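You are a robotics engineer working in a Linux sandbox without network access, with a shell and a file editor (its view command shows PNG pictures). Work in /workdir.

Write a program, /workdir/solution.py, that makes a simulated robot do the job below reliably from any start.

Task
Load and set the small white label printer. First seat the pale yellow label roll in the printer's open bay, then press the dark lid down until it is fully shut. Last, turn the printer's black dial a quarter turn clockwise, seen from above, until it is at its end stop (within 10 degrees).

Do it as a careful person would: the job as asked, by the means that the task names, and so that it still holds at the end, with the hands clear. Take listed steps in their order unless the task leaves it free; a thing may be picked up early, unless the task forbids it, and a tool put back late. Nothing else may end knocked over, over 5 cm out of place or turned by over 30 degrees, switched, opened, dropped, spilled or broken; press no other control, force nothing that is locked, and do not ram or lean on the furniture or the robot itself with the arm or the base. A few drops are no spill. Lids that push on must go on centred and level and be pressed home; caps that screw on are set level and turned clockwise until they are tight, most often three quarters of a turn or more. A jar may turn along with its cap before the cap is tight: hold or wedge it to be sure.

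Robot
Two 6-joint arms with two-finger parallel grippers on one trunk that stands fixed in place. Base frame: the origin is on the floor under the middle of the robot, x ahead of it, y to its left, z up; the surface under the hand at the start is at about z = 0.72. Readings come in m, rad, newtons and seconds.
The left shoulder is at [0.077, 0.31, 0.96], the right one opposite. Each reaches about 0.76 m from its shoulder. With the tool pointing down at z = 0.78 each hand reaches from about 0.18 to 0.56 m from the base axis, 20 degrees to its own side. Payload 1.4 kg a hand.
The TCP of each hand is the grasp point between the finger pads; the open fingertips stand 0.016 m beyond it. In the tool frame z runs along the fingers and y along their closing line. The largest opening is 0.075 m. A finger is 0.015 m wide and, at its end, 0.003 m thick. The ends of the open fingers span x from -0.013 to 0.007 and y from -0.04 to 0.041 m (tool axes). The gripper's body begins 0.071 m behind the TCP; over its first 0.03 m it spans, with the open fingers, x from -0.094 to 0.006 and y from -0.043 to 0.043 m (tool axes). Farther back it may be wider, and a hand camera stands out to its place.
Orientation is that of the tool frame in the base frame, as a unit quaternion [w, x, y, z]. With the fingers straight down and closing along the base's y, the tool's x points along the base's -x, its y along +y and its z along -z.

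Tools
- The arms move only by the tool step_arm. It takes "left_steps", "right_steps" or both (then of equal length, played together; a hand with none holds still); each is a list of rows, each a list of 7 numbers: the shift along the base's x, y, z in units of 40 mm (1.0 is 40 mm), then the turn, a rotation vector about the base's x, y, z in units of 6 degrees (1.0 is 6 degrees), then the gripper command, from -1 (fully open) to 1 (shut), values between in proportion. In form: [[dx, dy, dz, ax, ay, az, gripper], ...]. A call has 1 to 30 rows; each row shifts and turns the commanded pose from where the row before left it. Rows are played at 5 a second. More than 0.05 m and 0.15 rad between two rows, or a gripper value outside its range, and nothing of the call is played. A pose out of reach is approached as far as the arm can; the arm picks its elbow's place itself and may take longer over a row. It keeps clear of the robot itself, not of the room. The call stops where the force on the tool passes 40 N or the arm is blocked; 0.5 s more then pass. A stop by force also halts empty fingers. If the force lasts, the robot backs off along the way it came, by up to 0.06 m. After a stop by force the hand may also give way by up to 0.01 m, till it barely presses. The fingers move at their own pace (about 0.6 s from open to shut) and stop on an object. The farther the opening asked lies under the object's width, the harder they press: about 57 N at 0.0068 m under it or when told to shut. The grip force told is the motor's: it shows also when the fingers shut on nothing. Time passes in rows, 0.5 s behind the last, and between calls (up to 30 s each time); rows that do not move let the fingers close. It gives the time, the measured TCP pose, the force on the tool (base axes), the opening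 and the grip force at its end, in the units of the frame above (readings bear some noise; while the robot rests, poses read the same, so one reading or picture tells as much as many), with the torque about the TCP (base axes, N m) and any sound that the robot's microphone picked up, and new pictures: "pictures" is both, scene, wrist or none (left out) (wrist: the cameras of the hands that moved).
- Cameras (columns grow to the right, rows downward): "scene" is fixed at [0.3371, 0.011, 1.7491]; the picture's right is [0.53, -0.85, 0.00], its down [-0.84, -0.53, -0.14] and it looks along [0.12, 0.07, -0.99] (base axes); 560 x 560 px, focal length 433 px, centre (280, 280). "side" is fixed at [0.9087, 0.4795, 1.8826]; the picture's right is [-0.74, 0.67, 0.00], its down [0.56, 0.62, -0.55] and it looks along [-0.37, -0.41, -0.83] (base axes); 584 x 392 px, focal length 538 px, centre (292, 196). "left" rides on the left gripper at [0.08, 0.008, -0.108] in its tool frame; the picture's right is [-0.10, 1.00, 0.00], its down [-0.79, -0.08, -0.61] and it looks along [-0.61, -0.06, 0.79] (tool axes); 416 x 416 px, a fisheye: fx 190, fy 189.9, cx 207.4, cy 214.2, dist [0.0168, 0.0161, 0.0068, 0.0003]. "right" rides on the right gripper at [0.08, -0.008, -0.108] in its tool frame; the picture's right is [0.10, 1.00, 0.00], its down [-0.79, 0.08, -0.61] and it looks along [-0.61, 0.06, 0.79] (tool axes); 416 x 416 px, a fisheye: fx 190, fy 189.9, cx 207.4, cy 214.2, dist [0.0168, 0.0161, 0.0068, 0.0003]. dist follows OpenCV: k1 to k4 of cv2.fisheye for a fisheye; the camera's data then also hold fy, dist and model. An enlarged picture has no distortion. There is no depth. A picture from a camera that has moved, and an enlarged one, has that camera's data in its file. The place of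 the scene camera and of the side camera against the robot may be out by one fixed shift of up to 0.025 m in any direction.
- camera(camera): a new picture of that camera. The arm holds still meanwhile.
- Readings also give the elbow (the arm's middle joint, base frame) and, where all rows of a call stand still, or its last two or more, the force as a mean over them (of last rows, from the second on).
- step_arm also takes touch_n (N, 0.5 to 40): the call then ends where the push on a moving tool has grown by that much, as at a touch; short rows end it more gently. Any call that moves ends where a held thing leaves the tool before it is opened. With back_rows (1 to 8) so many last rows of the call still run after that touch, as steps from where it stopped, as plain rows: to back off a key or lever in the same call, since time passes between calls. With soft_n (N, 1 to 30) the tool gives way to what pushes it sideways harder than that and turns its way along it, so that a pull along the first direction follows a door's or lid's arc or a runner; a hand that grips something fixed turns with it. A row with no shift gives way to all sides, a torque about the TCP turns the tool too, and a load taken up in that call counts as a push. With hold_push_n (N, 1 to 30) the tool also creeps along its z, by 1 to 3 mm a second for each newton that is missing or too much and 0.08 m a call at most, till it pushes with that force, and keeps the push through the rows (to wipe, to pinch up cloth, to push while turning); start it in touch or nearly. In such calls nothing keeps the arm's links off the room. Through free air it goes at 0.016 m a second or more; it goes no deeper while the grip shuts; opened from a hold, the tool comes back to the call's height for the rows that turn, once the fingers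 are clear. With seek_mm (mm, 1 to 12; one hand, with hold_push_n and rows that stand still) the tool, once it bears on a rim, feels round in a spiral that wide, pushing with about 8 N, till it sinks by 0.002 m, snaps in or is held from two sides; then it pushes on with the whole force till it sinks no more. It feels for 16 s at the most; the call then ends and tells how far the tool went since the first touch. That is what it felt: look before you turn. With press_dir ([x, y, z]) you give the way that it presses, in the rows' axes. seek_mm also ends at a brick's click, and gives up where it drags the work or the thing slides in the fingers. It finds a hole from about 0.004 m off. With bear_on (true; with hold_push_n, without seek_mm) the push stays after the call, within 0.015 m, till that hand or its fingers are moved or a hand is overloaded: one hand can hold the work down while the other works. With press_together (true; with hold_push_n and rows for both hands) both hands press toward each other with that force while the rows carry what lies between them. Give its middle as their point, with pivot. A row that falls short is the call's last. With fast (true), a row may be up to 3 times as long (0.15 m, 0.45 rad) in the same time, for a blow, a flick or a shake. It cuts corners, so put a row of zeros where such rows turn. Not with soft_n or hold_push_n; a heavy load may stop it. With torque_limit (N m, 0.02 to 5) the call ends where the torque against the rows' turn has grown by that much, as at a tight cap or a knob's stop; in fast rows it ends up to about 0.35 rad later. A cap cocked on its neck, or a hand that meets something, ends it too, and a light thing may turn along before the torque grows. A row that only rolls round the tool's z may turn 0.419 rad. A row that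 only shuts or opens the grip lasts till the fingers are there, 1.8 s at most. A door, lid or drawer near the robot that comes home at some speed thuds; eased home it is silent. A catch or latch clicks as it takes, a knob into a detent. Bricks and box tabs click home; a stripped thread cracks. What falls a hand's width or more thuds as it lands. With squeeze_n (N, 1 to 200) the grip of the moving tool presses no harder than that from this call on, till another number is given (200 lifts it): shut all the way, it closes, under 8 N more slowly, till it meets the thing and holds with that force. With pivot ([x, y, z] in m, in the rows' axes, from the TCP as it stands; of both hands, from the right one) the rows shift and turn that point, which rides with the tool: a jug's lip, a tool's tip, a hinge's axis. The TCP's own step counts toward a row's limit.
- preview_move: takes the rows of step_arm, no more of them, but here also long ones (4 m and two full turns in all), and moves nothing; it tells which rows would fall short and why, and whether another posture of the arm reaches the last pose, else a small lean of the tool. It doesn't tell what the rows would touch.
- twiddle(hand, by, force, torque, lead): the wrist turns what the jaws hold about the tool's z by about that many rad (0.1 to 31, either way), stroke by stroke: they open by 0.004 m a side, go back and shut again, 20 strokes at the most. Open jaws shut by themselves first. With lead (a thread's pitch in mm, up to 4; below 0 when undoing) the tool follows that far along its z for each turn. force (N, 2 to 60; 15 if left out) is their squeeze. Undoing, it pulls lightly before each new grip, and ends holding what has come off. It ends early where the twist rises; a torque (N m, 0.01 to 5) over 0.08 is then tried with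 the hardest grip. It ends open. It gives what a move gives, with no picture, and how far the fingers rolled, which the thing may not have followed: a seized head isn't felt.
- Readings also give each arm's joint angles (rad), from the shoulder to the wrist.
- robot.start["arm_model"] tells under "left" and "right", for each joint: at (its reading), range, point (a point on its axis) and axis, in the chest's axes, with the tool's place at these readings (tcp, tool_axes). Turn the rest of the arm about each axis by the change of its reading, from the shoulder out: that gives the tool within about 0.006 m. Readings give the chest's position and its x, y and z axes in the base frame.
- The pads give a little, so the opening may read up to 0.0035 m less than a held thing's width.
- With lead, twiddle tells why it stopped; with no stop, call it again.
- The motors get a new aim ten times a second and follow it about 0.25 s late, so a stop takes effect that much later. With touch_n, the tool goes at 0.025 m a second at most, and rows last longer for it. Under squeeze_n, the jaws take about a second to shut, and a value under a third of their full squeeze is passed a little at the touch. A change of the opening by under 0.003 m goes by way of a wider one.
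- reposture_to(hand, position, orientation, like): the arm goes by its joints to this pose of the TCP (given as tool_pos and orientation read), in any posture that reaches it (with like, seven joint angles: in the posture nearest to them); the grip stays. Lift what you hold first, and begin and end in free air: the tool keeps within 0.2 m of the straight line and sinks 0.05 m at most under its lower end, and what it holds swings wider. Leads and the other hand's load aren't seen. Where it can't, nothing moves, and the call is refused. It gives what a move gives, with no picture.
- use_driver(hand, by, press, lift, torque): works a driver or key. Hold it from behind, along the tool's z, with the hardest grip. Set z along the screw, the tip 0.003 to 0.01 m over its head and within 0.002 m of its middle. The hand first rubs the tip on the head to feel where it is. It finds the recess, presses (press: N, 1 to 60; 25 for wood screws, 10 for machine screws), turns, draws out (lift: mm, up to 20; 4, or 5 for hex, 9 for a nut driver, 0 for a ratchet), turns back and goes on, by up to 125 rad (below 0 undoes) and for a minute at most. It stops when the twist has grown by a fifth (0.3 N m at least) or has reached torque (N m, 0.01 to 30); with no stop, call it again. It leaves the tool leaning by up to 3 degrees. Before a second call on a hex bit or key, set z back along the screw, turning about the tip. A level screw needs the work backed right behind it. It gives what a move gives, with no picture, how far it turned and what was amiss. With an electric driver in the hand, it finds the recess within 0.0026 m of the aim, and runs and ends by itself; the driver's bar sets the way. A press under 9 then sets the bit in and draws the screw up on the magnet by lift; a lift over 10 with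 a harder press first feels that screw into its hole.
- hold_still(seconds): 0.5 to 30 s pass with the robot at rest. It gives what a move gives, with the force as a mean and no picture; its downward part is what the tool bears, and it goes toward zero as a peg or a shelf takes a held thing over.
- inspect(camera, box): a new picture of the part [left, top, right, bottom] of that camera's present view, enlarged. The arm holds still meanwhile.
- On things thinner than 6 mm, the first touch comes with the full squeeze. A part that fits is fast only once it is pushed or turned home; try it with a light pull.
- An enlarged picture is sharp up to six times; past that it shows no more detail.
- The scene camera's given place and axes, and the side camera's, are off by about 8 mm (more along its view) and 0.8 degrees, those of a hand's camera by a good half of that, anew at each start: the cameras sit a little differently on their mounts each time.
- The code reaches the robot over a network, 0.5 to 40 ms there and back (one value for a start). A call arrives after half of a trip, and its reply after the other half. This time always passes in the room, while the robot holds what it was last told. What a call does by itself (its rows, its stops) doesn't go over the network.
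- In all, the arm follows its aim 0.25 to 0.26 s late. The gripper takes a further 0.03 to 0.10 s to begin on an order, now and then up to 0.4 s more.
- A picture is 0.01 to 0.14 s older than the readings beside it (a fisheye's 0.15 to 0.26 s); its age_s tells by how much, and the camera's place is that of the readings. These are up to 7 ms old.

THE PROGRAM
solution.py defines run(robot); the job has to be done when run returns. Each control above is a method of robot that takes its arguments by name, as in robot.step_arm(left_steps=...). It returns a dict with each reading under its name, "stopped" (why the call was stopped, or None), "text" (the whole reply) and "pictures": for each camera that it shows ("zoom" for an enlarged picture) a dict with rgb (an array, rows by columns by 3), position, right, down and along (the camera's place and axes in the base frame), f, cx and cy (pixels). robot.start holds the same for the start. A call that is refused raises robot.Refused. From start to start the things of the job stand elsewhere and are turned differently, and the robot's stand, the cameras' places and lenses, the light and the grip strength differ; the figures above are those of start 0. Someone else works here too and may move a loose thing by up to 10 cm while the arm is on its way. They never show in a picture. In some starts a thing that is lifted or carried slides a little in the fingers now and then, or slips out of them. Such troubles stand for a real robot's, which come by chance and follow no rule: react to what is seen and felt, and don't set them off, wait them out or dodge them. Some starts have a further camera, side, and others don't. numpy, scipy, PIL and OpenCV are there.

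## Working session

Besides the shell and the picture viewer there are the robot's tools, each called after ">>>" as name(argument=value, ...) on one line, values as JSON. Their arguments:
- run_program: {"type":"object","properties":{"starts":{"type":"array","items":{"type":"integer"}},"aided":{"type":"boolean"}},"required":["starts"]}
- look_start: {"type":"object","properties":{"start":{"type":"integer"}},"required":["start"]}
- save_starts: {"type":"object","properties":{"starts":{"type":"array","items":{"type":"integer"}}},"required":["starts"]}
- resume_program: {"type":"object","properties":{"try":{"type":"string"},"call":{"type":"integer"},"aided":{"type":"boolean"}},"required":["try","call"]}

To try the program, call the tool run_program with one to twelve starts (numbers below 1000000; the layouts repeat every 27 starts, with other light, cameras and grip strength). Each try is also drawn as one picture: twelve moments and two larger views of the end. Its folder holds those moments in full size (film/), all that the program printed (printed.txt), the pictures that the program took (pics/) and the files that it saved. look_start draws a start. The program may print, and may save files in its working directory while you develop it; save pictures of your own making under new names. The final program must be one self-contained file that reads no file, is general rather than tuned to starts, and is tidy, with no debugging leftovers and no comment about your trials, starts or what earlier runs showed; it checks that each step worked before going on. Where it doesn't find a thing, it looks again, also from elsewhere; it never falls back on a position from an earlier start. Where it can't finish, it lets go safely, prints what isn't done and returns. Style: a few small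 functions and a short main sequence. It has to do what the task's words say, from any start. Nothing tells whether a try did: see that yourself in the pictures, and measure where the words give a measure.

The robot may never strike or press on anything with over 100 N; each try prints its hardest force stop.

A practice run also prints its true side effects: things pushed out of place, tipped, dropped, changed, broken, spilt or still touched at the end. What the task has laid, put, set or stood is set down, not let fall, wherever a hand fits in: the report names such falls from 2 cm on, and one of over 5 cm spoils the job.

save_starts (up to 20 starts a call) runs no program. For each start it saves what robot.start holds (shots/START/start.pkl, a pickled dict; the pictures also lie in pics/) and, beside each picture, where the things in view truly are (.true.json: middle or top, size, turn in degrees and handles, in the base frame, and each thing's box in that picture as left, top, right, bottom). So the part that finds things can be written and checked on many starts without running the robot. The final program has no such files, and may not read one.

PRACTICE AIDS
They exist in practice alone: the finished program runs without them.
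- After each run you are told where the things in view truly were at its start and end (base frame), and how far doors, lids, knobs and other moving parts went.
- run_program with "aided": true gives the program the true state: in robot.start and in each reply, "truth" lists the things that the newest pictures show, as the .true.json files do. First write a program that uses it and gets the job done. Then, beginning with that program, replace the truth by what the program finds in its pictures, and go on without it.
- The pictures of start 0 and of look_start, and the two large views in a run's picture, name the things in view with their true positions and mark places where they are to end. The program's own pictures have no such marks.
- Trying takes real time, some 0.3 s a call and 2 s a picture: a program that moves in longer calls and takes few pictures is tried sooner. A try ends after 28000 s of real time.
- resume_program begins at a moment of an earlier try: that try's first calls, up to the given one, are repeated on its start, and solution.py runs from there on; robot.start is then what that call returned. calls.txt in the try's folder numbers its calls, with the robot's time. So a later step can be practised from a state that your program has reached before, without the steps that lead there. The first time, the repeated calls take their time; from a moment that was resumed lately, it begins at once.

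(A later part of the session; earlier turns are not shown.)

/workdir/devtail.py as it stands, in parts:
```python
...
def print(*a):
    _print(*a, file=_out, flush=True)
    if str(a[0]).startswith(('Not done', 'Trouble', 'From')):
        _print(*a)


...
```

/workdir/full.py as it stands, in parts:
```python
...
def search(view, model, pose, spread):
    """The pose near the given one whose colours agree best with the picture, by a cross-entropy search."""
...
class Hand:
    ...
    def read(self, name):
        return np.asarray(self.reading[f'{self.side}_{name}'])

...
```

View /workdir/runs/021_start21/film.png

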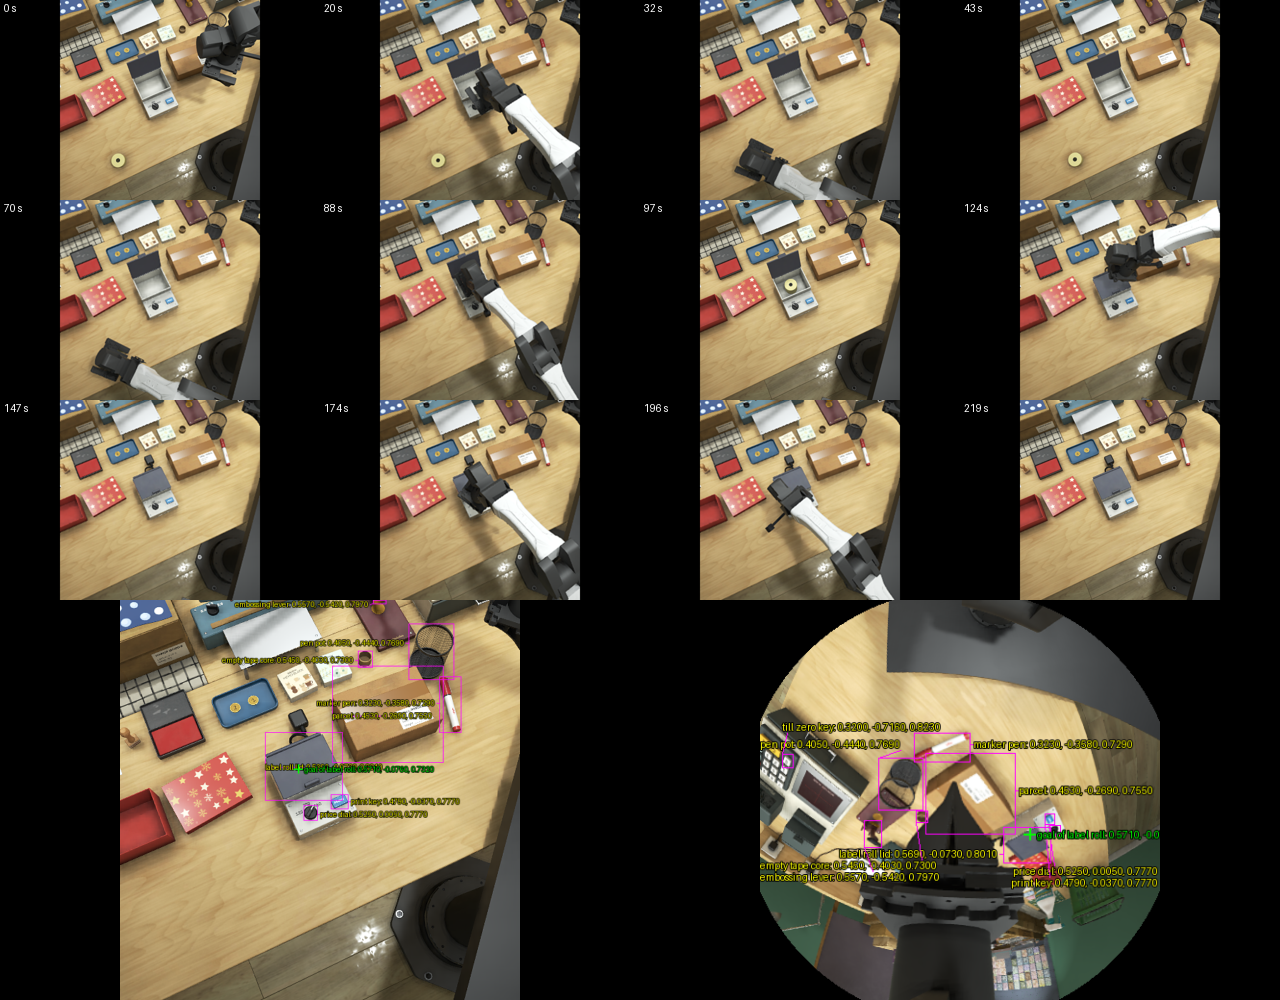

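```bash
cd /workdir && cut -c1-230 runs/021_start21/log.txt | tail -n +88
```

```text
  sighted [ 0.5455 -0.0513  0.72  ] dz 0.0066 skew [ 0.6 -0.1 -0.9]
   mv r t 116.3 [ 0.5833 -0.1908  0.9599] err [ 1.5 -3.1  4.3] [-0.5 -0.6 -0.8] lag [0 0 0 0 0 0] F [-7.7 -1.4 -1.4] M [-0.01 -0.01 -0.05] w 0.0 43.2 slack 0.030  
   mv r t 117.9 [ 0.6096 -0.1843  0.8922] err [ 1.4 -2.3  6.6] [-0.4 -0.4 -0.7] lag [0 0 0 0 0 0] F [-4.2 -0.4  0. ] M [-0.08  0.04 -0.07] w 0.0 43.8 slack 0.031  
   mv r t 119.0 [ 0.6096 -0.1831  0.8865] err [ 1.4 -1.1  0.9] [-0.1 -0.4 -0.3] lag [-1  2 -5  0  0  1] F [2.1 0.2 1.6] M [-0.02  0.04 -0.04] w 0.0 43.0 slack 0.033  
   mv r t 124.2 [ 0.5214 -0.0927  0.8407] err [ 1.3 -3.3 -1.7] [-0.4  0.2 -0.1] lag [0 0 0 0 0 0] F [ 2.7 -0.1 -0.3] M [-0.02  0.05  0.06] w 0.0 43.7 slack 0.075  ['heard: thud']
   mv r t 125.3 [ 0.5203 -0.0887  0.8346] err [ 2.9 -2.1  4.8] [-0.1 -0.5 -0.2] lag [0 0 0 0 0 0] F [3.2 0.4 0.9] M [0.01 0.05 0.05] w 0.0 43.7 slack 0.080  
   mv r t 126.4 [ 0.5191 -0.0874  0.832 ] err [ 1.7 -0.8  2.2] [-0.  -0.5 -0.1] lag [-2  2 -4  0  0  0] F [ 0.4 -0.5  1.9] M [-0.02  0.06  0.03] w 0.0 43.3 slack 0.081  
   mv r t 128.1 [ 0.5201 -0.0865  0.824 ] err [ 2.7  0.1 16.2] [ 0.  -0.8 -0.1] lag [-2  2 -4  0  0  0] F [ 1.4 -0.2  7.4] M [-0.01  0.07  0.05] w 0.0 43.0 slack 0.082  
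   mv r t 130.2 [ 0.5338 -0.0821  0.8829] err [ -1.9  -3.9 -11.6] [-0.7  1.1 -0.3] lag [-2  2 -4  0  0  0] F [ 1.   0.5 -1.7] M [-0.03  0.    0.03] w 0.0 43.5 slack 0.085  
   mv r t 134.0 [ 0.2532 -0.3313  1.0201] err [ 3.2 -1.3  0.1] [-0.2 -0.3 -0.3] lag [0 0 0 0 0 0] F [1.5 0.6 1.3] M [ 0.03 -0.03 -0.03] w 0.0 43.7 slack 0.150  
   TRUE scene [(' roll', [0.555, -0.098, 0.754], 39.0, 0), ('l lid', -0.0), (' dial', -30.0)]
  find#26 printer q 0.20 [0.3272 0.2213 0.7173] yaw 119.8 nh 18 f 670 cpu 10.6
  find#27 printer q 0.75 [ 0.5261 -0.0484  0.7283] yaw -135.5 nh 18 f 670 cpu 2.5
  overview#28 scene [ 0.5236 -0.0468  0.7334] yaw -136.0 LID 0.55 1.11
SURVEY read_lid 1.0
   TRUE scene [(' roll', [0.555, -0.098, 0.754], 39.0, 0), ('l lid', -0.0), (' dial', -30.0)]
  find#29 printer q 0.20 [0.3272 0.2214 0.7173] yaw 119.9 nh 18 f 670 cpu 10.8
  find#30 printer q 0.75 [ 0.5261 -0.0484  0.7284] yaw -135.5 nh 18 f 670 cpu 2.7
  overview#31 scene [ 0.5235 -0.0467  0.7337] yaw -136.0 LID 0.55 1.11
  dials [(-104.1, 0.69), (-104.6, 0.68), (-105.2, 0.67), (-105.7, 0.67), (170.7, 0.3), (171.5, 0.31)]
SURVEY read_dial -32.0
   mv l t 174.3 [0.5031 0.012  0.8759] err [-1.2  2.6  6.4] [-0.4  0.1  0.4] lag [0 0 0 0 0 0] F [0.4 0.  1. ] M [ 0.02  0.04 -0.05] w 0.032 0.1 slack 0.045  
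   TRUE left [(' roll', [0.555, -0.098, 0.754], 39.0, 0), ('l lid', -0.0), (' dial', -30.0), ('inter', [0.546, -0.05, 0.759], -135.0, 0)]
  find#32 printer q 0.64 [ 0.5436 -0.0556  0.7165] yaw -135.7 nh 1 f 190 cpu 0.8
  sighted [ 0.5438 -0.0555  0.72  ] dz -0.0013 skew [ 1.3  1.5 -0.6]
   mv l t 176.4 [0.5186 0.0039 0.834 ] err [-1.3  2.2  5.6] [ 0.  -0.1 -0.5] lag [0 0 0 0 0 0] F [-5.6  4.2 -1.1] M [-0.03  0.03 -0.06] w 0.032 0.1 slack 0.036  
   mv l t 177.5 [0.5188 0.0028 0.8293] err [-1.1  1.1  0.9] [-0.1  0.1  0. ] lag [ 1 -2 -4  0  0  0] F [-6.9  4.2 -0.4] M [ 0.    0.05 -0.05] w 0.032 0.1 slack 0.035  
   TRUE left [(' roll', [0.555, -0.098, 0.754], 39.0, 0), ('l lid', -0.0), (' dial', -30.0), ('inter', [0.546, -0.05, 0.759], -135.0, 0)]
  find#33 printer q 0.60 [ 0.5456 -0.0537  0.7211] yaw -135.9 nh 1 f 190 cpu 0.8
  sighted [ 0.546  -0.0533  0.72  ] dz -0.0023 skew [ 1.1  1.3 -0.4]
   mv l t 179.5 [0.5245 0.     0.8039] err [ 2.3 -3.8  5.5] [-0.3 -0.7 -0.1] lag [ 1 -2 -4  0  0  0] F [ 0.3 -1.3  1.8] M [0.05 0.05 0.01] w 0.032 0.0 slack 0.037  
   mv l t 180.6 [0.524  0.0041 0.7985] err [1.8 0.3 0.1] [-0.  -0.2  0.2] lag [-1  1 -9  0  1  0] F [ 0.4 -0.9  2.3] M [0.01 0.02 0.01] w 0.032 0.1 slack 0.038  
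   mv l t 182.7 [0.5237 0.0043 0.798 ] err [ 1.5  0.5 -0.4] [ 0.  -0.2  0.5] lag [-1  1 -9  0  1  0] F [-0.2 -0.1  2. ] M [ 0.03  0.03 -0.06] w 0.0095 0.0 slack 0.038  
   mv l t 184.7 [0.525  0.004  0.7964] err [ 2.4 -0.8 -2. ] [ 0.  -0.2  0.8] lag [-1  1 -9  0  1  0] F [ 4.2 -3.1  0.6] M [0.06 0.05 0.03] w 0.0092 0.3 slack 0.041  
   mv l t 186.4 [0.5247 0.0054 0.7962] err [ 1.6 -0.2 -2.2] [-0.2 -0.   0.7] lag [-1  1 -9  0  1  0] F [ 0.9 -1.4  0. ] M [0.04 0.   0.12] w 0.0092 0.6 slack 0.044  
   mv l t 187.9 [0.5251 0.0059 0.796 ] err [ 1.3 -0.4 -2.4] [-0.3 -0.2  0.9] lag [-1  1 -9  0  1  0] F [-5.7  2.7 -0.1] M [-0.01 -0.09  0.02] w 0.009 0.1 slack 0.043  
   mv l t 189.5 [0.5252 0.0077 0.7966] err [ 0.5  0.8 -1.8] [-0.1  0.2  0.8] lag [-1  1 -9  0  1  0] F [-4.4  1.3  0.7] M [ 0.06 -0.05  0.01] w 0.009 0.8 slack 0.037  
   mv l t 191.0 [0.5263 0.0083 0.7968] err [ 0.6  1.1 -1.6] [-0.1  0.1  0.8] lag [-1  1 -9  0  1  0] F [-5.3  2.5  0.1] M [ 0.04 -0.08  0.06] w 0.009 0.5 slack 0.029  
   mv l t 192.5 [0.5276 0.0082 0.7964] err [ 1.7  0.9 -2. ] [-0.3 -0.   0.7] lag [-1  1 -9  0  1  0] F [-0.4 -0.8  0.5] M [0.11 0.02 0.05] w 0.0091 0.4 slack 0.029  
   mv l t 194.0 [0.5284 0.0078 0.7966] err [ 2.3  0.2 -1.7] [-0.1  0.   1.2] lag [-1  1 -9  0  1  0] F [ 3.9 -2.7  2.3] M [ 0.05 -0.01  0.08] w 0.0091 1.7 slack 0.029  
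   mv l t 195.5 [0.5291 0.0079 0.7968] err [ 2.6 -0.  -1.4] [-0.3 -0.2  1. ] lag [-1  1 -9  0  1  0] F [-0.1 -1.8  1.4] M [ 0.12 -0.06  0.06] w 0.0097 5.5 slack 0.029  
   mv l t 197.5 [0.5349 0.0047 0.799 ] err [ 8.4 -3.2  0.8] [-1.2 -1.8  0.7] lag [-1  1 -9  0  1  0] F [ 3.1 -2.7  1.4] M [ 0.06 -0.02  0.07] w 0.0317 0.0 slack 0.030  
   mv l t 199.6 [0.5416 0.0019 0.8664] err [ -1.8   3.4 -18.3] [0.6 1.7 0.7] lag [-1  1 -9  0  1  0] F [ 0.   0.3 -2.8] M [ 0.02 -0.06 -0.01] w 0.0317 0.0 slack 0.029  
   mv l t 204.7 [0.2509 0.3296 1.0217] err [ 0.9 -0.4  1.7] [-0.4  0.5 -0.4] lag [0 0 0 0 0 0] F [ 0.4 -0.7 -1.3] M [-0.04 -0.01 -0.04] w 0.0317 0.1 slack 0.144  
   TRUE scene [(' roll', [0.555, -0.098, 0.754], 39.0, 0), ('l lid', -0.0), (' dial', 54.5)]
  find#34 printer q 0.20 [0.3273 0.2214 0.7171] yaw 119.9 nh 18 f 670 cpu 11.0
  find#35 printer q 0.75 [ 0.5261 -0.0485  0.7284] yaw -135.5 nh 18 f 670 cpu 2.7
  overview#36 scene [ 0.5251 -0.0486  0.7298] yaw -135.9 LID 0.55 1.11
  dials [(-52.0, 0.21), (-115.4, 0.2), (174.4, 0.53), (173.5, 0.54), (171.8, 0.56), (168.9, 0.61)]
SURVEY read_dial 55.2
Done: the roll is seated, the lid is shut and the dial is at its stop.
```

>>> run_program(starts=[23,24,25,26,27,28,32,33,34,37], aided=true)

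```text
start 23: the program ran to its end; ended at 213 s after 77 calls; force stops 0; side effects: none; picture: runs/022_start23/film.png
truly, at the start (base frame, m): label roll middle [0.657, 0.214, 0.742], turned -17.0 degrees; label roll bay top [0.536, -0.041, 0.732], turned -135.0 degrees; label roll lid middle [0.58, -0.085, 0.855], turned to 105.0 degrees (shut 0.0, open 105.0); price dial middle [0.49, 0.04, 0.777], turned to -30.0 degrees (shut -60.0, open 60.0); print key middle [0.443, -0.002, 0.777], slid to -0.0 (shut 0.0, open 0.002); parcel middle [0.417, -0.233, 0.755], turned -138.0 degrees; price label printer middle [0.51, -0.015, 0.759], turned -135.0 degrees; marker pen middle [0.288, -0.323, 0.729], turned -60.0 degrees; price label printer cord middle [0.574, -0.109, 0.751]; pen pot middle [0.369, -0.409, 0.769], turned -135.0 degrees; price label printer plug middle [0.594, -0.155, 0.741], turned -135.0 degrees; empty tape core middle [0.509, -0.368, 0.73], turned -135.0 degrees; memo block middle [0.571, -0.317, 0.731], turned -138.0 degrees; memo block middle [0.635, -0.253, 0.731], turned -131.0 degrees
truly, at the end (base frame, m): label roll middle [0.54, -0.04, 0.754], turned -46.0 degrees; label roll bay top [0.536, -0.041, 0.732], turned -135.0 degrees; label roll lid middle [0.533, -0.038, 0.801], turned to -0.0 degrees (shut 0.0, open 105.0); price dial middle [0.49, 0.04, 0.777], turned to 60.0 degrees (shut -60.0, open 60.0); marker pen middle [0.288, -0.323, 0.729], turned -60.0 degrees; pen pot middle [0.369, -0.409, 0.769], turned -135.0 degrees; parcel middle [0.417, -0.233, 0.755], turned -138.0 degrees; empty tape core middle [0.509, -0.368, 0.73], turned -135.0 degrees; embossing lever middle [0.521, -0.507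, 0.797], turned to -30.0 degrees (shut -30.0, open 0.0); till zero key middle [0.284, -0.68, 0.823], slid to -0.0 (shut 0.0, open 0.002); till one key middle [0.306, -0.702, 0.823], slid to -0.0 (shut 0.0, open 0.002); embossing press middle [0.511, -0.497, 0.743], turned -135.0 degrees; memo block middle [0.571, -0.317, 0.731], turned -138.0 degrees; till cash key middle [0.242, -0.723, 0.823], slid to -0.0 (shut 0.0, open 0.002); till two key middle [0.286, -0.723, 0.823], slid to -0.0 (shut 0.0, open 0.002); till four key middle [0.328, -0.724, 0.823], slid to -0.0 (shut 0.0, open 0.002)
truly, parts that move: label roll lid turns from 0 (shut) to 105 (open) degrees: 105 at the start, -0 to 105 on the way, -0 at the end; price dial turns from -60 (shut) to 60 (open) degrees: -30 at the start, -30 to 60 on the way, 60 at the end; print key slides from 0 (shut) to 2 (open) mm: -0 at the start, -0 to -0 on the way, -0 at the end; embossing lever turns from -30 (shut) to 0 (open) degrees: -30 at the start, -30 to -30 on the way, -30 at the end; spray bottle trigger turns from 0 (shut) to 20 (open) degrees: -0 at the start, -0 to -0 on the way, -0 at the end; shopping basket right handle turns from 90 (shut) to -12 (open) degrees: 90 at the start, 90 to 90 on the way, 90 at the end; till zero key slides from 0 (shut) to 2 (open) mm: -0 at the start, -0 to -0 on the way, -0 at the end; till one key slides from 0 (shut) to 2 (open) mm: -0 at the start, -0 to -0 on the way, -0 at the end
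Trouble: the roll is not where it was

start 24: the program ran to its end; ended at 183 s after 67 calls; force stops 0; side effects: none; picture: runs/022_start24/film.png
truly, at the start (base frame, m): label roll middle [0.59, 0.122, 0.742], turned -159.0 degrees; label roll bay top [0.536, -0.112, 0.732], turned -135.0 degrees; label roll lid middle [0.58, -0.156, 0.855], turned to 105.0 degrees (shut 0.0, open 105.0); price dial middle [0.49, -0.03, 0.777], turned to -30.0 degrees (shut -60.0, open 60.0); parcel middle [0.417, -0.304, 0.755], turned -138.0 degrees; print key middle [0.443, -0.073, 0.777], slid to -0.0 (shut 0.0, open 0.002); marker pen middle [0.288, -0.394, 0.729], turned -60.0 degrees; price label printer middle [0.51, -0.086, 0.759], turned -135.0 degrees; pen pot middle [0.369, -0.479, 0.769], turned -135.0 degrees; price label printer plug middle [0.594, -0.226, 0.741], turned -135.0 degrees; empty tape core middle [0.509, -0.438, 0.73], turned -135.0 degrees; memo block middle [0.571, -0.387, 0.731], turned -138.0 degrees; memo block middle [0.635, -0.324, 0.731], turned -131.0 degrees
truly, at the end (base frame, m): label roll middle [0.538, -0.113, 0.754], turned 175.0 degrees; label roll lid middle [0.533, -0.109, 0.801], turned to -0.0 degrees (shut 0.0, open 105.0); price dial middle [0.49, -0.03, 0.777], turned to 58.0 degrees (shut -60.0, open 60.0); marker pen middle [0.288, -0.394, 0.729], turned -60.0 degrees; parcel middle [0.417, -0.304, 0.755], turned -138.0 degrees; pen pot middle [0.369, -0.479, 0.769], turned -135.0 degrees; print key middle [0.443, -0.073, 0.777], slid to -0.0 (shut 0.0, open 0.002); empty tape core middle [0.509, -0.438, 0.73], turned -135.0 degrees; embossing lever middle [0.521, -0.578, 0.797],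 turned to -30.0 degrees (shut -30.0, open 0.0); memo block middle [0.571, -0.387, 0.731], turned -138.0 degrees; price label printer cord middle [0.574, -0.18, 0.751]; price label printer middle [0.51, -0.086, 0.759], turned -135.0 degrees; price label printer plug middle [0.594, -0.226, 0.741], turned -135.0 degrees
truly, parts that move: label roll lid turns from 0 (shut) to 105 (open) degrees: 105 at the start, -0 to 105 on the way, -0 at the end; price dial turns from -60 (shut) to 60 (open) degrees: -30 at the start, -30 to 60 on the way, 58 at the end; print key slides from 0 (shut) to 2 (open) mm: -0 at the start, -0 to -0 on the way, -0 at the end; embossing lever turns from -30 (shut) to 0 (open) degrees: -30 at the start, -30 to -30 on the way, -30 at the end; spray bottle trigger turns from 0 (shut) to 20 (open) degrees: -0 at the start, -0 to -0 on the way, -0 at the end; sealer arm turns from -18 (shut) to 0 (open) degrees: -18 at the start, -18 to -18 on the way, -18 at the end

start 25: the program ran to its end; ended at 185 s after 67 calls; force stops 0; side effects: none; picture: runs/022_start25/film.png
truly, at the start (base frame, m): label roll middle [0.496, 0.258, 0.742], turned -26.0 degrees; label roll bay top [0.536, -0.041, 0.732], turned -135.0 degrees; label roll lid middle [0.58, -0.085, 0.855], turned to 105.0 degrees (shut 0.0, open 105.0); price dial middle [0.49, 0.04, 0.777], turned to -30.0 degrees (shut -60.0, open 60.0); print key middle [0.443, -0.002, 0.777], slid to -0.0 (shut 0.0, open 0.002); parcel middle [0.417, -0.233, 0.755], turned -138.0 degrees; price label printer middle [0.51, -0.015, 0.759], turned -135.0 degrees; marker pen middle [0.288, -0.323, 0.729], turned -60.0 degrees; pen pot middle [0.369, -0.409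, 0.769], turned -135.0 degrees; price label printer plug middle [0.594, -0.155, 0.741], turned -135.0 degrees
truly, at the end (base frame, m): label roll middle [0.537, -0.04, 0.754], turned -66.0 degrees; label roll bay top [0.536, -0.041, 0.732], turned -135.0 degrees; label roll lid middle [0.533, -0.038, 0.801], turned to -0.0 degrees (shut 0.0, open 105.0); price dial middle [0.49, 0.04, 0.777], turned to 60.0 degrees (shut -60.0, open 60.0); marker pen middle [0.288, -0.323, 0.729], turned -60.0 degrees; pen pot middle [0.369, -0.409, 0.769], turned -135.0 degrees; parcel middle [0.417, -0.233, 0.755], turned -138.0 degrees; empty tape core middle [0.509, -0.368, 0.73], turned -135.0 degrees; embossing lever middle [0.521, -0.507, 0.797], turned to -30.0 degrees (shut -30.0, open 0.0); till zero key middle [0.284, -0.68, 0.823], slid to -0.0 (shut 0.0, open 0.002); embossing press middle [0.511, -0.497, 0.743], turned -135.0 degrees; till one key middle [0.306, -0.702, 0.823], slid to -0.0 (shut 0.0, open 0.002); memo block middle [0.571, -0.317, 0.731], turned -138.0 degrees; till cash key middle [0.242, -0.723, 0.823], slid to -0.0 (shut 0.0, open 0.002); till two key middle [0.286, -0.723, 0.823], slid to -0.0 (shut 0.0, open 0.002); print key middle [0.443, -0.002, 0.777], slid to -0.0 (shut 0.0, open 0.002)
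truly, parts that move: label roll lid turns from 0 (shut) to 105 (open) degrees: 105 at the start, -0 to 105 on the way, -0 at the end; price dial turns from -60 (shut) to 60 (open) degrees: -30 at the start, -30.9 to 60 on the way, 60 at the end; print key slides from 0 (shut) to 2 (open) mm: -0 at the start, -0 to -0 on the way, -0 at the end; embossing lever turns from -30 (shut) to 0 (open) degrees: -30 at the start, -30 to -30 on the way, -30 at the end; till zero key slides from 0 (shut) to 2 (open) mm: -0 at the start, -0 to -0 on the way, -0 at the end; till one key slides from 0 (shut) to 2 (open) mm: -0 at the start, -0 to -0 on the way, -0 at the end; till cash key slides from 0 (shut) to 2 (open) mm: -0 at the start, -0 to -0 on the way, -0 at the end; till two key slides from 0 (shut) to 2 (open) mm: -0 at the start, -0 to -0 on the way, -0 at the end

start 26: the program ran to its end; ended at 177 s after 65 calls; force stops 0; side effects: none; picture: runs/022_start26/film.png
truly, at the start (base frame, m): label roll middle [0.573, 0.204, 0.742], turned 101.0 degrees; label roll bay top [0.501, -0.076, 0.732], turned -135.0 degrees; label roll lid middle [0.545, -0.121, 0.855], turned to 105.0 degrees (shut 0.0, open 105.0); price dial middle [0.455, 0.005, 0.777], turned to -30.0 degrees (shut -60.0, open 60.0); parcel middle [0.382, -0.269, 0.755], turned -138.0 degrees; print key middle [0.408, -0.037, 0.777], slid to -0.0 (shut 0.0, open 0.002); price label printer middle [0.475, -0.05, 0.759], turned -135.0 degrees; marker pen middle [0.253, -0.358, 0.729], turned -60.0 degrees; price label printer cord middle [0.539, -0.145, 0.751]; price label printer plug middle [0.558, -0.191, 0.741], turned -135.0 degrees; pen pot middle [0.334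, -0.444, 0.769], turned -135.0 degrees; empty tape core middle [0.474, -0.403, 0.73], turned -135.0 degrees; memo block middle [0.536, -0.352, 0.731], turned -138.0 degrees; memo block middle [0.6, -0.288, 0.731], turned -131.0 degrees
truly, at the end (base frame, m): label roll middle [0.5, -0.077, 0.754], turned 64.0 degrees; label roll bay top [0.499, -0.078, 0.732], turned -139.0 degrees; label roll lid middle [0.496, -0.075, 0.801], turned to -0.0 degrees (shut 0.0, open 105.0); price dial middle [0.458, 0.006, 0.777], turned to 60.0 degrees (shut -60.0, open 60.0); marker pen middle [0.253, -0.358, 0.729], turned -60.0 degrees; pen pot middle [0.334, -0.444, 0.769], turned -135.0 degrees; parcel middle [0.382, -0.269, 0.755], turned -138.0 degrees; empty tape core middle [0.474, -0.403, 0.73], turned -135.0 degrees; embossing lever middle [0.486, -0.542, 0.797], turned to -30.0 degrees (shut -30.0, open 0.0); memo block middle [0.536, -0.352, 0.731], turned -138.0 degrees; print key middle [0.409, -0.033, 0.777], slid to -0.0 (shut 0.0, open 0.002); embossing press middle [0.476, -0.532, 0.743], turned -135.0 degrees; price label printer cord middle [0.535, -0.148, 0.752]; price label printer plug middle [0.558, -0.191, 0.741], turned -129.0 degrees; till zero key middle [0.249, -0.716, 0.823], slid to -0.0 (shut 0.0, open 0.002)
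truly, parts that move: label roll lid turns from 0 (shut) to 105 (open) degrees: 105 at the start, -0 to 105 on the way, -0 at the end; price dial turns from -60 (shut) to 60 (open) degrees: -30 at the start, -30 to 60 on the way, 60 at the end; print key slides from 0 (shut) to 2 (open) mm: -0 at the start, -0 to -0 on the way, -0 at the end; embossing lever turns from -30 (shut) to 0 (open) degrees: -30 at the start, -30 to -30 on the way, -30 at the end; till zero key slides from 0 (shut) to 2 (open) mm: -0 at the start, -0 to -0 on the way, -0 at the end; spray bottle trigger turns from 0 (shut) to 20 (open) degrees: -0 at the start, -0 to -0 on the way, -0 at the end; sealer arm turns from -18 (shut) to 0 (open) degrees: -18 at the start, -18 to -18 on the way, -18 at the end

start 27: the program ran to its end; ended at 274 s after 109 calls; force stops 0; side effects: none; picture: runs/022_start27/film.png
truly, at the start (base frame, m): label roll middle [0.571, 0.151, 0.742], turned 135.0 degrees; label roll bay top [0.571, -0.076, 0.732], turned -135.0 degrees; label roll lid middle [0.616, -0.121, 0.855], turned to 105.0 degrees (shut 0.0, open 105.0); price dial middle [0.525, 0.005, 0.777], turned to -30.0 degrees (shut -60.0, open 60.0); parcel middle [0.453, -0.269, 0.755], turned -138.0 degrees; print key middle [0.479, -0.037, 0.777], slid to -0.0 (shut 0.0, open 0.002); marker pen middle [0.323, -0.358, 0.729], turned -60.0 degrees; price label printer middle [0.546, -0.05, 0.759], turned -135.0 degrees; pen pot middle [0.405, -0.444, 0.769], turned -135.0 degrees; price label printer cord middle [0.61, -0.145, 0.751]; price label printer plug middle [0.629, -0.191, 0.741], turned -135.0 degrees; empty tape core middle [0.545, -0.403, 0.73],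 turned -135.0 degrees
truly, at the end (base frame, m): label roll middle [0.575, -0.075, 0.754], turned 26.0 degrees; label roll bay top [0.571, -0.076, 0.732], turned -135.0 degrees; label roll lid middle [0.569, -0.073, 0.801], turned to -0.0 degrees (shut 0.0, open 105.0); price dial middle [0.525, 0.005, 0.777], turned to 57.6 degrees (shut -60.0, open 60.0); marker pen middle [0.323, -0.358, 0.729], turned -60.0 degrees; pen pot middle [0.405, -0.444, 0.769], turned -135.0 degrees; parcel middle [0.453, -0.269, 0.755], turned -138.0 degrees; empty tape core middle [0.545, -0.403, 0.73], turned -135.0 degrees; embossing lever middle [0.557, -0.542, 0.797], turned to -30.0 degrees (shut -30.0, open 0.0); till zero key middle [0.32, -0.716, 0.823], slid to -0.0 (shut 0.0, open 0.002); print key middle [0.479, -0.037, 0.777], slid to -0.0 (shut 0.0, open 0.002)
truly, parts that move: label roll lid turns from 0 (shut) to 105 (open) degrees: 105 at the start, -0 to 105 on the way, -0 at the end; price dial turns from -60 (shut) to 60 (open) degrees: -30 at the start, -30 to 60 on the way, 57.6 at the end; print key slides from 0 (shut) to 2 (open) mm: -0 at the start, -0 to -0 on the way, -0 at the end; embossing lever turns from -30 (shut) to 0 (open) degrees: -30 at the start, -30 to -30 on the way, -30 at the end; till zero key slides from 0 (shut) to 2 (open) mm: -0 at the start, -0 to -0 on the way, -0 at the end; sealer arm turns from -18 (shut) to 0 (open) degrees: -18 at the start, -18 to -18 on the way, -18 at the end
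Trouble: the roll slipped out of the fingers

start 28: the program ran to its end; ended at 181 s after 66 calls; force stops 0; side effects: none; picture: runs/022_start28/film.png
truly, at the start (base frame, m): label roll middle [0.577, 0.112, 0.742], turned -136.0 degrees; label roll bay top [0.571, -0.076, 0.732], turned -135.0 degrees; label roll lid middle [0.616, -0.121, 0.855], turned to 105.0 degrees (shut 0.0, open 105.0); price dial middle [0.525, 0.005, 0.777], turned to -30.0 degrees (shut -60.0, open 60.0); print key middle [0.479, -0.037, 0.777], slid to -0.0 (shut 0.0, open 0.002); parcel middle [0.453, -0.269, 0.755], turned -138.0 degrees; price label printer middle [0.546, -0.05, 0.759], turned -135.0 degrees; marker pen middle [0.323, -0.358, 0.729], turned -60.0 degrees; price label printer cord middle [0.61, -0.145, 0.751]; pen pot middle [0.405, -0.444, 0.769], turned -135.0 degrees; price label printer plug middle [0.629, -0.191, 0.741], turned -135.0 degrees
truly, at the end (base frame, m): label roll middle [0.578, -0.075, 0.754], turned -155.0 degrees; label roll lid middle [0.569, -0.073, 0.801], turned to -0.0 degrees (shut 0.0, open 105.0); price dial middle [0.525, 0.005, 0.777], turned to 59.8 degrees (shut -60.0, open 60.0); marker pen middle [0.323, -0.358, 0.729], turned -60.0 degrees; pen pot middle [0.405, -0.444, 0.769], turned -135.0 degrees; parcel middle [0.453, -0.269, 0.755], turned -138.0 degrees; empty tape core middle [0.545, -0.403, 0.73], turned -135.0 degrees; embossing lever middle [0.557, -0.542, 0.797], turned to -30.0 degrees (shut -30.0, open 0.0); till zero key middle [0.32, -0.716, 0.823], slid to -0.0 (shut 0.0, open 0.002); print key middle [0.479, -0.037, 0.777], slid to -0.0 (shut 0.0, open 0.002)
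truly, parts that move: label roll lid turns from 0 (shut) to 105 (open) degrees: 105 at the start, -0 to 105 on the way, -0 at the end; price dial turns from -60 (shut) to 60 (open) degrees: -30 at the start, -30 to 60 on the way, 59.8 at the end; print key slides from 0 (shut) to 2 (open) mm: -0 at the start, -0 to -0 on the way, -0 at the end; embossing lever turns from -30 (shut) to 0 (open) degrees: -30 at the start, -30 to -30 on the way, -30 at the end; till zero key slides from 0 (shut) to 2 (open) mm: -0 at the start, -0 to -0 on the way, -0 at the end; sealer arm turns from -18 (shut) to 0 (open) degrees: -18 at the start, -18 to -18 on the way, -18 at the end

start 32: the program ran to its end; ended at 180 s after 65 calls; force stops 0; side effects: none; picture: runs/022_start32/film.png
truly, at the start (base frame, m): label roll middle [0.596, 0.19, 0.742], turned 177.0 degrees; label roll bay top [0.571, -0.076, 0.732], turned -135.0 degrees; label roll lid middle [0.616, -0.121, 0.855], turned to 105.0 degrees (shut 0.0, open 105.0); price dial middle [0.525, 0.005, 0.777], turned to -30.0 degrees (shut -60.0, open 60.0); print key middle [0.479, -0.037, 0.777], slid to -0.0 (shut 0.0, open 0.002); parcel middle [0.453, -0.269, 0.755], turned -138.0 degrees; marker pen middle [0.323, -0.358, 0.729], turned -60.0 degrees; price label printer middle [0.546, -0.05, 0.759], turned -135.0 degrees; pen pot middle [0.405, -0.444, 0.769], turned -135.0 degrees; price label printer plug middle [0.629, -0.191, 0.741], turned -135.0 degrees; empty tape core middle [0.545, -0.403, 0.73], turned -135.0 degrees
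truly, at the end (base frame, m): label roll middle [0.572, -0.076, 0.754], turned 143.0 degrees; label roll bay top [0.571, -0.076, 0.732], turned -135.0 degrees; label roll lid middle [0.569, -0.073, 0.801], turned to -0.0 degrees (shut 0.0, open 105.0); price dial middle [0.525, 0.005, 0.777], turned to 60.0 degrees (shut -60.0, open 60.0); marker pen middle [0.323, -0.358, 0.729], turned -60.0 degrees; pen pot middle [0.405, -0.444, 0.769], turned -135.0 degrees; parcel middle [0.453, -0.269, 0.755], turned -138.0 degrees; empty tape core middle [0.545, -0.403, 0.73], turned -135.0 degrees; embossing lever middle [0.557, -0.542, 0.797], turned to -30.0 degrees (shut -30.0, open 0.0); till zero key middle [0.32, -0.716, 0.823], slid to -0.0 (shut 0.0, open 0.002); print key middle [0.479, -0.037, 0.777], slid to -0.0 (shut 0.0, open 0.002)
truly, parts that move: label roll lid turns from 0 (shut) to 105 (open) degrees: 105 at the start, -0 to 105 on the way, -0 at the end; price dial turns from -60 (shut) to 60 (open) degrees: -30 at the start, -30 to 60 on the way, 60 at the end; print key slides from 0 (shut) to 2 (open) mm: -0 at the start, -0 to -0 on the way, -0 at the end; embossing lever turns from -30 (shut) to 0 (open) degrees: -30 at the start, -30 to -30 on the way, -30 at the end; till zero key slides from 0 (shut) to 2 (open) mm: -0 at the start, -0 to -0 on the way, -0 at the end; spray bottle trigger turns from 0 (shut) to 20 (open) degrees: -0 at the start, -0 to -0 on the way, -0 at the end; sealer arm turns from -18 (shut) to 0 (open) degrees: -18 at the start, -18 to -18 on the way, -18 at the end

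start 33: the program ran to its end; ended at 182 s after 68 calls; force stops 0; side effects: none; picture: runs/022_start33/film.png
truly, at the start (base frame, m): label roll middle [0.531, 0.1, 0.742], turned 142.0 degrees; label roll bay top [0.536, -0.112, 0.732], turned -135.0 degrees; label roll lid middle [0.58, -0.156, 0.855], turned to 105.0 degrees (shut 0.0, open 105.0); price dial middle [0.49, -0.03, 0.777], turned to -30.0 degrees (shut -60.0, open 60.0); print key middle [0.443, -0.073, 0.777], slid to -0.0 (shut 0.0, open 0.002); parcel middle [0.417, -0.304, 0.755], turned -138.0 degrees; price label printer middle [0.51, -0.086, 0.759], turned -135.0 degrees; marker pen middle [0.288, -0.394, 0.729], turned -60.0 degrees; price label printer cord middle [0.574, -0.18, 0.751]; price label printer plug middle [0.594, -0.226, 0.741], turned -135.0 degrees; pen pot middle [0.369, -0.479, 0.769], turned -135.0 degrees
truly, at the end (base frame, m): label roll middle [0.544, -0.112, 0.754], turned 130.0 degrees; label roll bay top [0.536, -0.112, 0.732], turned -135.0 degrees; label roll lid middle [0.533, -0.109, 0.801], turned to -0.0 degrees (shut 0.0, open 105.0); price dial middle [0.49, -0.03, 0.777], turned to 56.2 degrees (shut -60.0, open 60.0); marker pen middle [0.288, -0.394, 0.729], turned -60.0 degrees; parcel middle [0.417, -0.304, 0.755], turned -138.0 degrees; pen pot middle [0.369, -0.479, 0.769], turned -135.0 degrees; print key middle [0.443, -0.073, 0.777], slid to -0.0 (shut 0.0, open 0.002); empty tape core middle [0.509, -0.438, 0.73], turned -135.0 degrees; embossing lever middle [0.521, -0.578, 0.797], turned to -30.0 degrees (shut -30.0, open 0.0); memo block middle [0.571, -0.387, 0.731], turned -138.0 degrees; price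 label printer cord middle [0.574, -0.18, 0.751]
truly, parts that move: label roll lid turns from 0 (shut) to 105 (open) degrees: 105 at the start, -0 to 105 on the way, -0 at the end; price dial turns from -60 (shut) to 60 (open) degrees: -30 at the start, -30 to 60 on the way, 56.2 at the end; print key slides from 0 (shut) to 2 (open) mm: -0 at the start, -0 to -0 on the way, -0 at the end; embossing lever turns from -30 (shut) to 0 (open) degrees: -30 at the start, -30 to -30 on the way, -30 at the end

start 34: the program ran to its end; ended at 179 s after 64 calls; force stops 0; side effects: none; picture: runs/022_start34/film.png
truly, at the start (base frame, m): label roll middle [0.516, 0.17, 0.742], turned -125.0 degrees; label roll bay top [0.536, -0.041, 0.732], turned -135.0 degrees; label roll lid middle [0.58, -0.085, 0.855], turned to 105.0 degrees (shut 0.0, open 105.0); price dial middle [0.49, 0.04, 0.777], turned to -30.0 degrees (shut -60.0, open 60.0); print key middle [0.443, -0.002, 0.777], slid to -0.0 (shut 0.0, open 0.002); parcel middle [0.417, -0.233, 0.755], turned -138.0 degrees; marker pen middle [0.288, -0.323, 0.729], turned -60.0 degrees; price label printer middle [0.51, -0.015, 0.759], turned -135.0 degrees; pen pot middle [0.369, -0.409, 0.769], turned -135.0 degrees; price label printer cord middle [0.574, -0.109, 0.751]; price label printer plug middle [0.594, -0.155, 0.741], turned -135.0 degrees
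truly, at the end (base frame, m): label roll middle [0.537, -0.04, 0.754], turned -153.0 degrees; label roll bay top [0.536, -0.041, 0.732], turned -136.0 degrees; label roll lid middle [0.533, -0.039, 0.801], turned to -0.0 degrees (shut 0.0, open 105.0); price dial middle [0.491, 0.041, 0.777], turned to 60.0 degrees (shut -60.0, open 60.0); marker pen middle [0.288, -0.323, 0.729], turned -60.0 degrees; pen pot middle [0.369, -0.409, 0.769], turned -135.0 degrees; parcel middle [0.417, -0.233, 0.755], turned -138.0 degrees; empty tape core middle [0.509, -0.368, 0.73], turned -135.0 degrees; embossing lever middle [0.521, -0.507, 0.797], turned to -30.0 degrees (shut -30.0, open 0.0); till zero key middle [0.284, -0.68, 0.823], slid to -0.0 (shut 0.0, open 0.002); till one key middle [0.306, -0.702, 0.823], slid to -0.0 (shut 0.0, open 0.002); embossing press middle [0.511, -0.497, 0.743], turned -135.0 degrees; memo block middle [0.571, -0.317, 0.731], turned -138.0 degrees; till cash key middle [0.242, -0.723, 0.823], slid to -0.0 (shut 0.0, open 0.002); till two key middle [0.286, -0.723, 0.823], slid to -0.0 (shut 0.0, open 0.002); print key middle [0.444, -0.001, 0.777], slid to -0.0 (shut 0.0, open 0.002)
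truly, parts that move: label roll lid turns from 0 (shut) to 105 (open) degrees: 105 at the start, -0 to 105 on the way, -0 at the end; price dial turns from -60 (shut) to 60 (open) degrees: -30 at the start, -30 to 60 on the way, 60 at the end; print key slides from 0 (shut) to 2 (open) mm: -0 at the start, -0 to -0 on the way, -0 at the end; embossing lever turns from -30 (shut) to 0 (open) degrees: -30 at the start, -30 to -30 on the way, -30 at the end; till zero key slides from 0 (shut) to 2 (open) mm: -0 at the start, -0 to -0 on the way, -0 at the end; till one key slides from 0 (shut) to 2 (open) mm: -0 at the start, -0 to -0 on the way, -0 at the end; till cash key slides from 0 (shut) to 2 (open) mm: -0 at the start, -0 to -0 on the way, -0 at the end; till two key slides from 0 (shut) to 2 (open) mm: -0 at the start, -0 to -0 on the way, -0 at the end

start 37: the program ran to its end; ended at 276 s after 105 calls; force stops 0; side effects: none; picture: runs/022_start37/film.png
truly, at the start (base frame, m): label roll middle [0.588, 0.148, 0.742], turned -74.0 degrees; label roll bay top [0.501, -0.076, 0.732], turned -135.0 degrees; label roll lid middle [0.545, -0.121, 0.855], turned to 105.0 degrees (shut 0.0, open 105.0); price dial middle [0.455, 0.005, 0.777], turned to -30.0 degrees (shut -60.0, open 60.0); print key middle [0.408, -0.037, 0.777], slid to -0.0 (shut 0.0, open 0.002); parcel middle [0.382, -0.269, 0.755], turned -138.0 degrees; price label printer middle [0.475, -0.05, 0.759], turned -135.0 degrees; marker pen middle [0.253, -0.358, 0.729], turned -60.0 degrees; price label printer plug middle [0.558, -0.191, 0.741], turned -135.0 degrees; pen pot middle [0.334, -0.444, 0.769], turned -135.0 degrees; memo block middle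 [0.536, -0.352, 0.731], turned -138.0 degrees; empty tape core middle [0.474, -0.403, 0.73], turned -135.0 degrees; memo block middle [0.6, -0.288, 0.731], turned -131.0 degrees
truly, at the end (base frame, m): label roll middle [0.501, -0.077, 0.754], turned -112.0 degrees; label roll lid middle [0.498, -0.073, 0.801], turned to -0.0 degrees (shut 0.0, open 105.0); price dial middle [0.455, 0.005, 0.777], turned to 60.0 degrees (shut -60.0, open 60.0); marker pen middle [0.253, -0.358, 0.729], turned -60.0 degrees; pen pot middle [0.334, -0.444, 0.769], turned -135.0 degrees; parcel middle [0.382, -0.269, 0.755], turned -138.0 degrees; empty tape core middle [0.474, -0.403, 0.73], turned -135.0 degrees; embossing lever middle [0.486, -0.542, 0.797], turned to -30.0 degrees (shut -30.0, open 0.0); memo block middle [0.536, -0.352, 0.731], turned -138.0 degrees; print key middle [0.408, -0.037, 0.777], slid to -0.0 (shut 0.0, open 0.002); embossing press middle [0.476, -0.532, 0.743], turned -135.0 degrees; till zero key middle [0.249, -0.716, 0.823], slid to -0.0 (shut 0.0, open 0.002); price label printer plug middle [0.558, -0.191, 0.741], turned -135.0 degrees; price label printer cord middle [0.539, -0.145, 0.751]; till one key middle [0.271, -0.737, 0.823], slid to -0.0 (shut 0.0, open 0.002)
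truly, parts that move: label roll lid turns from 0 (shut) to 105 (open) degrees: 105 at the start, -0 to 105 on the way, -0 at the end; price dial turns from -60 (shut) to 60 (open) degrees: -30 at the start, -30 to 60 on the way, 60 at the end; print key slides from 0 (shut) to 2 (open) mm: -0 at the start, -0 to -0 on the way, -0 at the end; embossing lever turns from -30 (shut) to 0 (open) degrees: -30 at the start, -30 to -30 on the way, -30 at the end; till zero key slides from 0 (shut) to 2 (open) mm: -0 at the start, -0 to -0 on the way, -0 at the end; till one key slides from 0 (shut) to 2 (open) mm: -0 at the start, -0 to -0 on the way, -0 at the end; spray bottle trigger turns from 0 (shut) to 20 (open) degrees: -0 at the start, -0 to -0 on the way, -0 at the end; sealer arm turns from -18 (shut) to 0 (open) degrees: -18 at the start, -18 to -18 on the way, -18 at the end
Trouble: the roll is not where it was
Trouble: the roll slipped out of the fingers
Trouble: the roll slipped out of the fingers
```

```bash
cd /workdir && cat > t24.py <<'EOF'
import sys,glob,re,numpy as np
rows={}
for f in sorted(sum([glob.glob(f'runs/{p}*/log.txt') for p in sys.argv[1:]],[])):
    L=open(f).read().split('\n')
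    out=[]
    hp=[];hr=[];sp=[];sr=[];held=[];dq=[];lid=[];F=[]
    for i,l in enumerate(L):
        m=re.match(r'\s+find#\d+ (\w+) q (-?[\d.]+).* f (\d+)',l)
        if m:
            k,q,fl=m.group(1),float(m.group(2)),int(m.group(3))
            if fl<260: (hp if k=='printer' else hr).append(q)
            else: (sp if k=='printer' else sr).append(q)
        m=re.match(r'\s+dials (.*)',l)
        if m: dq.append(max(q for _,q in eval(m.group(1))))
        m=re.search(r'LID ([\d.]+) ([\d.]+)',l)
        if m: lid.append((float(m.group(1)),float(m.group(2))))
        m=re.search(r' F \[(.*?)\]',l)
        if m: F.append(np.linalg.norm([float(x) for x in m.group(1).split()]))
    dial=[l.split()[-1] for l in L if l.startswith('SURVEY read_dial')]
    print(f.split('/')[1],'handP',min(hp),'handR',sorted(hr)[:3],'sceneP',min(q for q in sp if q>0.42),max([q for q in sp if q<0.42]+[0]),'sceneR',min([q for q in sr if q>0.36]+[9]),max([q for q in sr if q<=0.36]+[0]),'dial',dq,dial,'lid',lid[0],lid[-1],'F %.0f'%max(F))
EOF
python t24.py 021 022; grep -n -A22 "w 0.032 " runs/022_start26/log.txt | cut -c1-200 | tail -26
```

```text
021_start17 handP 0.55 handR [0.53, 0.63, 0.68] sceneP 0.68 0.19 sceneR 0.73 0.01 dial [0.67, 0.6] ['-31.5', '57.6'] lid (1.04, 2.63) (0.55, 1.12) F 9
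021_start18 handP 0.56 handR [0.55, 0.62, 0.68] sceneP 0.71 0.35 sceneR 0.72 0.01 dial [0.6, 0.64] ['-29.8', '58.6'] lid (1.03, 2.33) (0.51, 1.08) F 9
021_start19 handP 0.6 handR [0.61, 0.72, 0.76] sceneP 0.67 0.17 sceneR 0.76 0.02 dial [0.68, 0.64] ['-28.5', '57.8'] lid (1.04, 2.85) (0.55, 1.1) F 12
021_start2 handP 0.4 handR [0.26, 0.29, 0.6] sceneP 0.7 0.32 sceneR 0.71 0.0 dial [0.67, 0.56] ['-29.2', '56.7'] lid (1.06, 2.65) (0.56, 1.08) F 12
021_start20 handP 0.56 handR [0.5, 0.56, 0.62] sceneP 0.67 0.27 sceneR 0.68 0.02 dial [0.55, 0.52] ['-29.8', '57.9'] lid (1.03, 2.44) (0.55, 1.06) F 13
021_start21 handP 0.51 handR [0.5, 0.57, 0.64] sceneP 0.74 0.2 sceneR 0.73 0.0 dial [0.69, 0.61] ['-32.0', '55.2'] lid (1.05, 2.47) (0.55, 1.11) F 11
021_start3 handP 0.59 handR [0.55, 0.63, 0.63] sceneP 0.71 0.17 sceneR 0.71 -0.0 dial [0.68, 0.58] ['-29.1', '55.1'] lid (1.05, 2.69) (0.59, 1.1) F 9
021_start36 handP 0.61 handR [0.63, 0.71, 0.72] sceneP 0.76 0.19 sceneR 0.71 0.04 dial [0.46, 0.55] ['-30.5', '56.8'] lid (1.04, 2.28) (0.55, 1.12) F 12
022_start23 handP 0.61 handR [0.25, 0.6, 0.63] sceneP 0.72 0.36 sceneR 0.73 0.01 dial [0.7, 0.68] ['-29.5', '59.4'] lid (1.04, 2.65) (0.55, 1.11) F 10
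022_start24 handP 0.54 handR [0.55, 0.62, 0.66] sceneP 0.78 0.2 sceneR 0.7 0.02 dial [0.5, 0.53] ['-28.9', '58.4'] lid (1.05, 2.36) (0.55, 1.07) F 10
022_start25 handP 0.54 handR [0.62, 0.65, 0.68] sceneP 0.72 0.23 sceneR 0.73 0.04 dial [0.61, 0.52] ['-30.8', '56.6'] lid (1.05, 2.36) (0.55, 1.13) F 10
022_start26 handP 0.55 handR [0.59, 0.63, 0.67] sceneP 0.77 0.19 sceneR 0.68 0.0 dial [0.53, 0.63] ['-28.5', '59.8'] lid (1.04, 2.2) (0.56, 1.13) F 11
022_start27 handP 0.42 handR [0.59, 0.6, 0.66] sceneP 0.67 0.21 sceneR 0.75 0.03 dial [0.7, 0.62] ['-29.7', '55.8'] lid (1.03, 2.83) (0.54, 1.12) F 10
022_start28 handP 0.59 handR [0.55, 0.67, 0.72] sceneP 0.64 0.11 sceneR 0.69 0.0 dial [0.52, 0.64] ['-29.9', '57.4'] lid (1.02, 2.59) (0.56, 1.06) F 9
022_start32 handP 0.59 handR [0.48, 0.65, 0.67] sceneP 0.71 0.38 sceneR 0.71 0.01 dial [0.6, 0.67] ['-29.6', '59.7'] lid (1.03, 2.2) (0.55, 1.1) F 16
022_start33 handP 0.55 handR [0.61, 0.69, 0.73] sceneP 0.68 0.3 sceneR 0.72 0.0 dial [0.71, 0.62] ['-30.8', '55.6'] lid (1.03, 2.64) (0.57, 1.08) F 10
022_start34 handP 0.55 handR [0.57, 0.59, 0.68] sceneP 0.71 0.22 sceneR 0.77 -0.0 dial [0.69, 0.7] ['-28.2', '60.8'] lid (1.04, 2.63) (0.55, 1.11) F 10
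022_start37 handP 0.54 handR [0.5, 0.52, 0.54] sceneP 0.72 0.21 sceneR 0.72 0.0 dial [0.59, 0.65] ['-28.4', '59.5'] lid (1.04, 2.18) (0.54, 1.11) F 11
```

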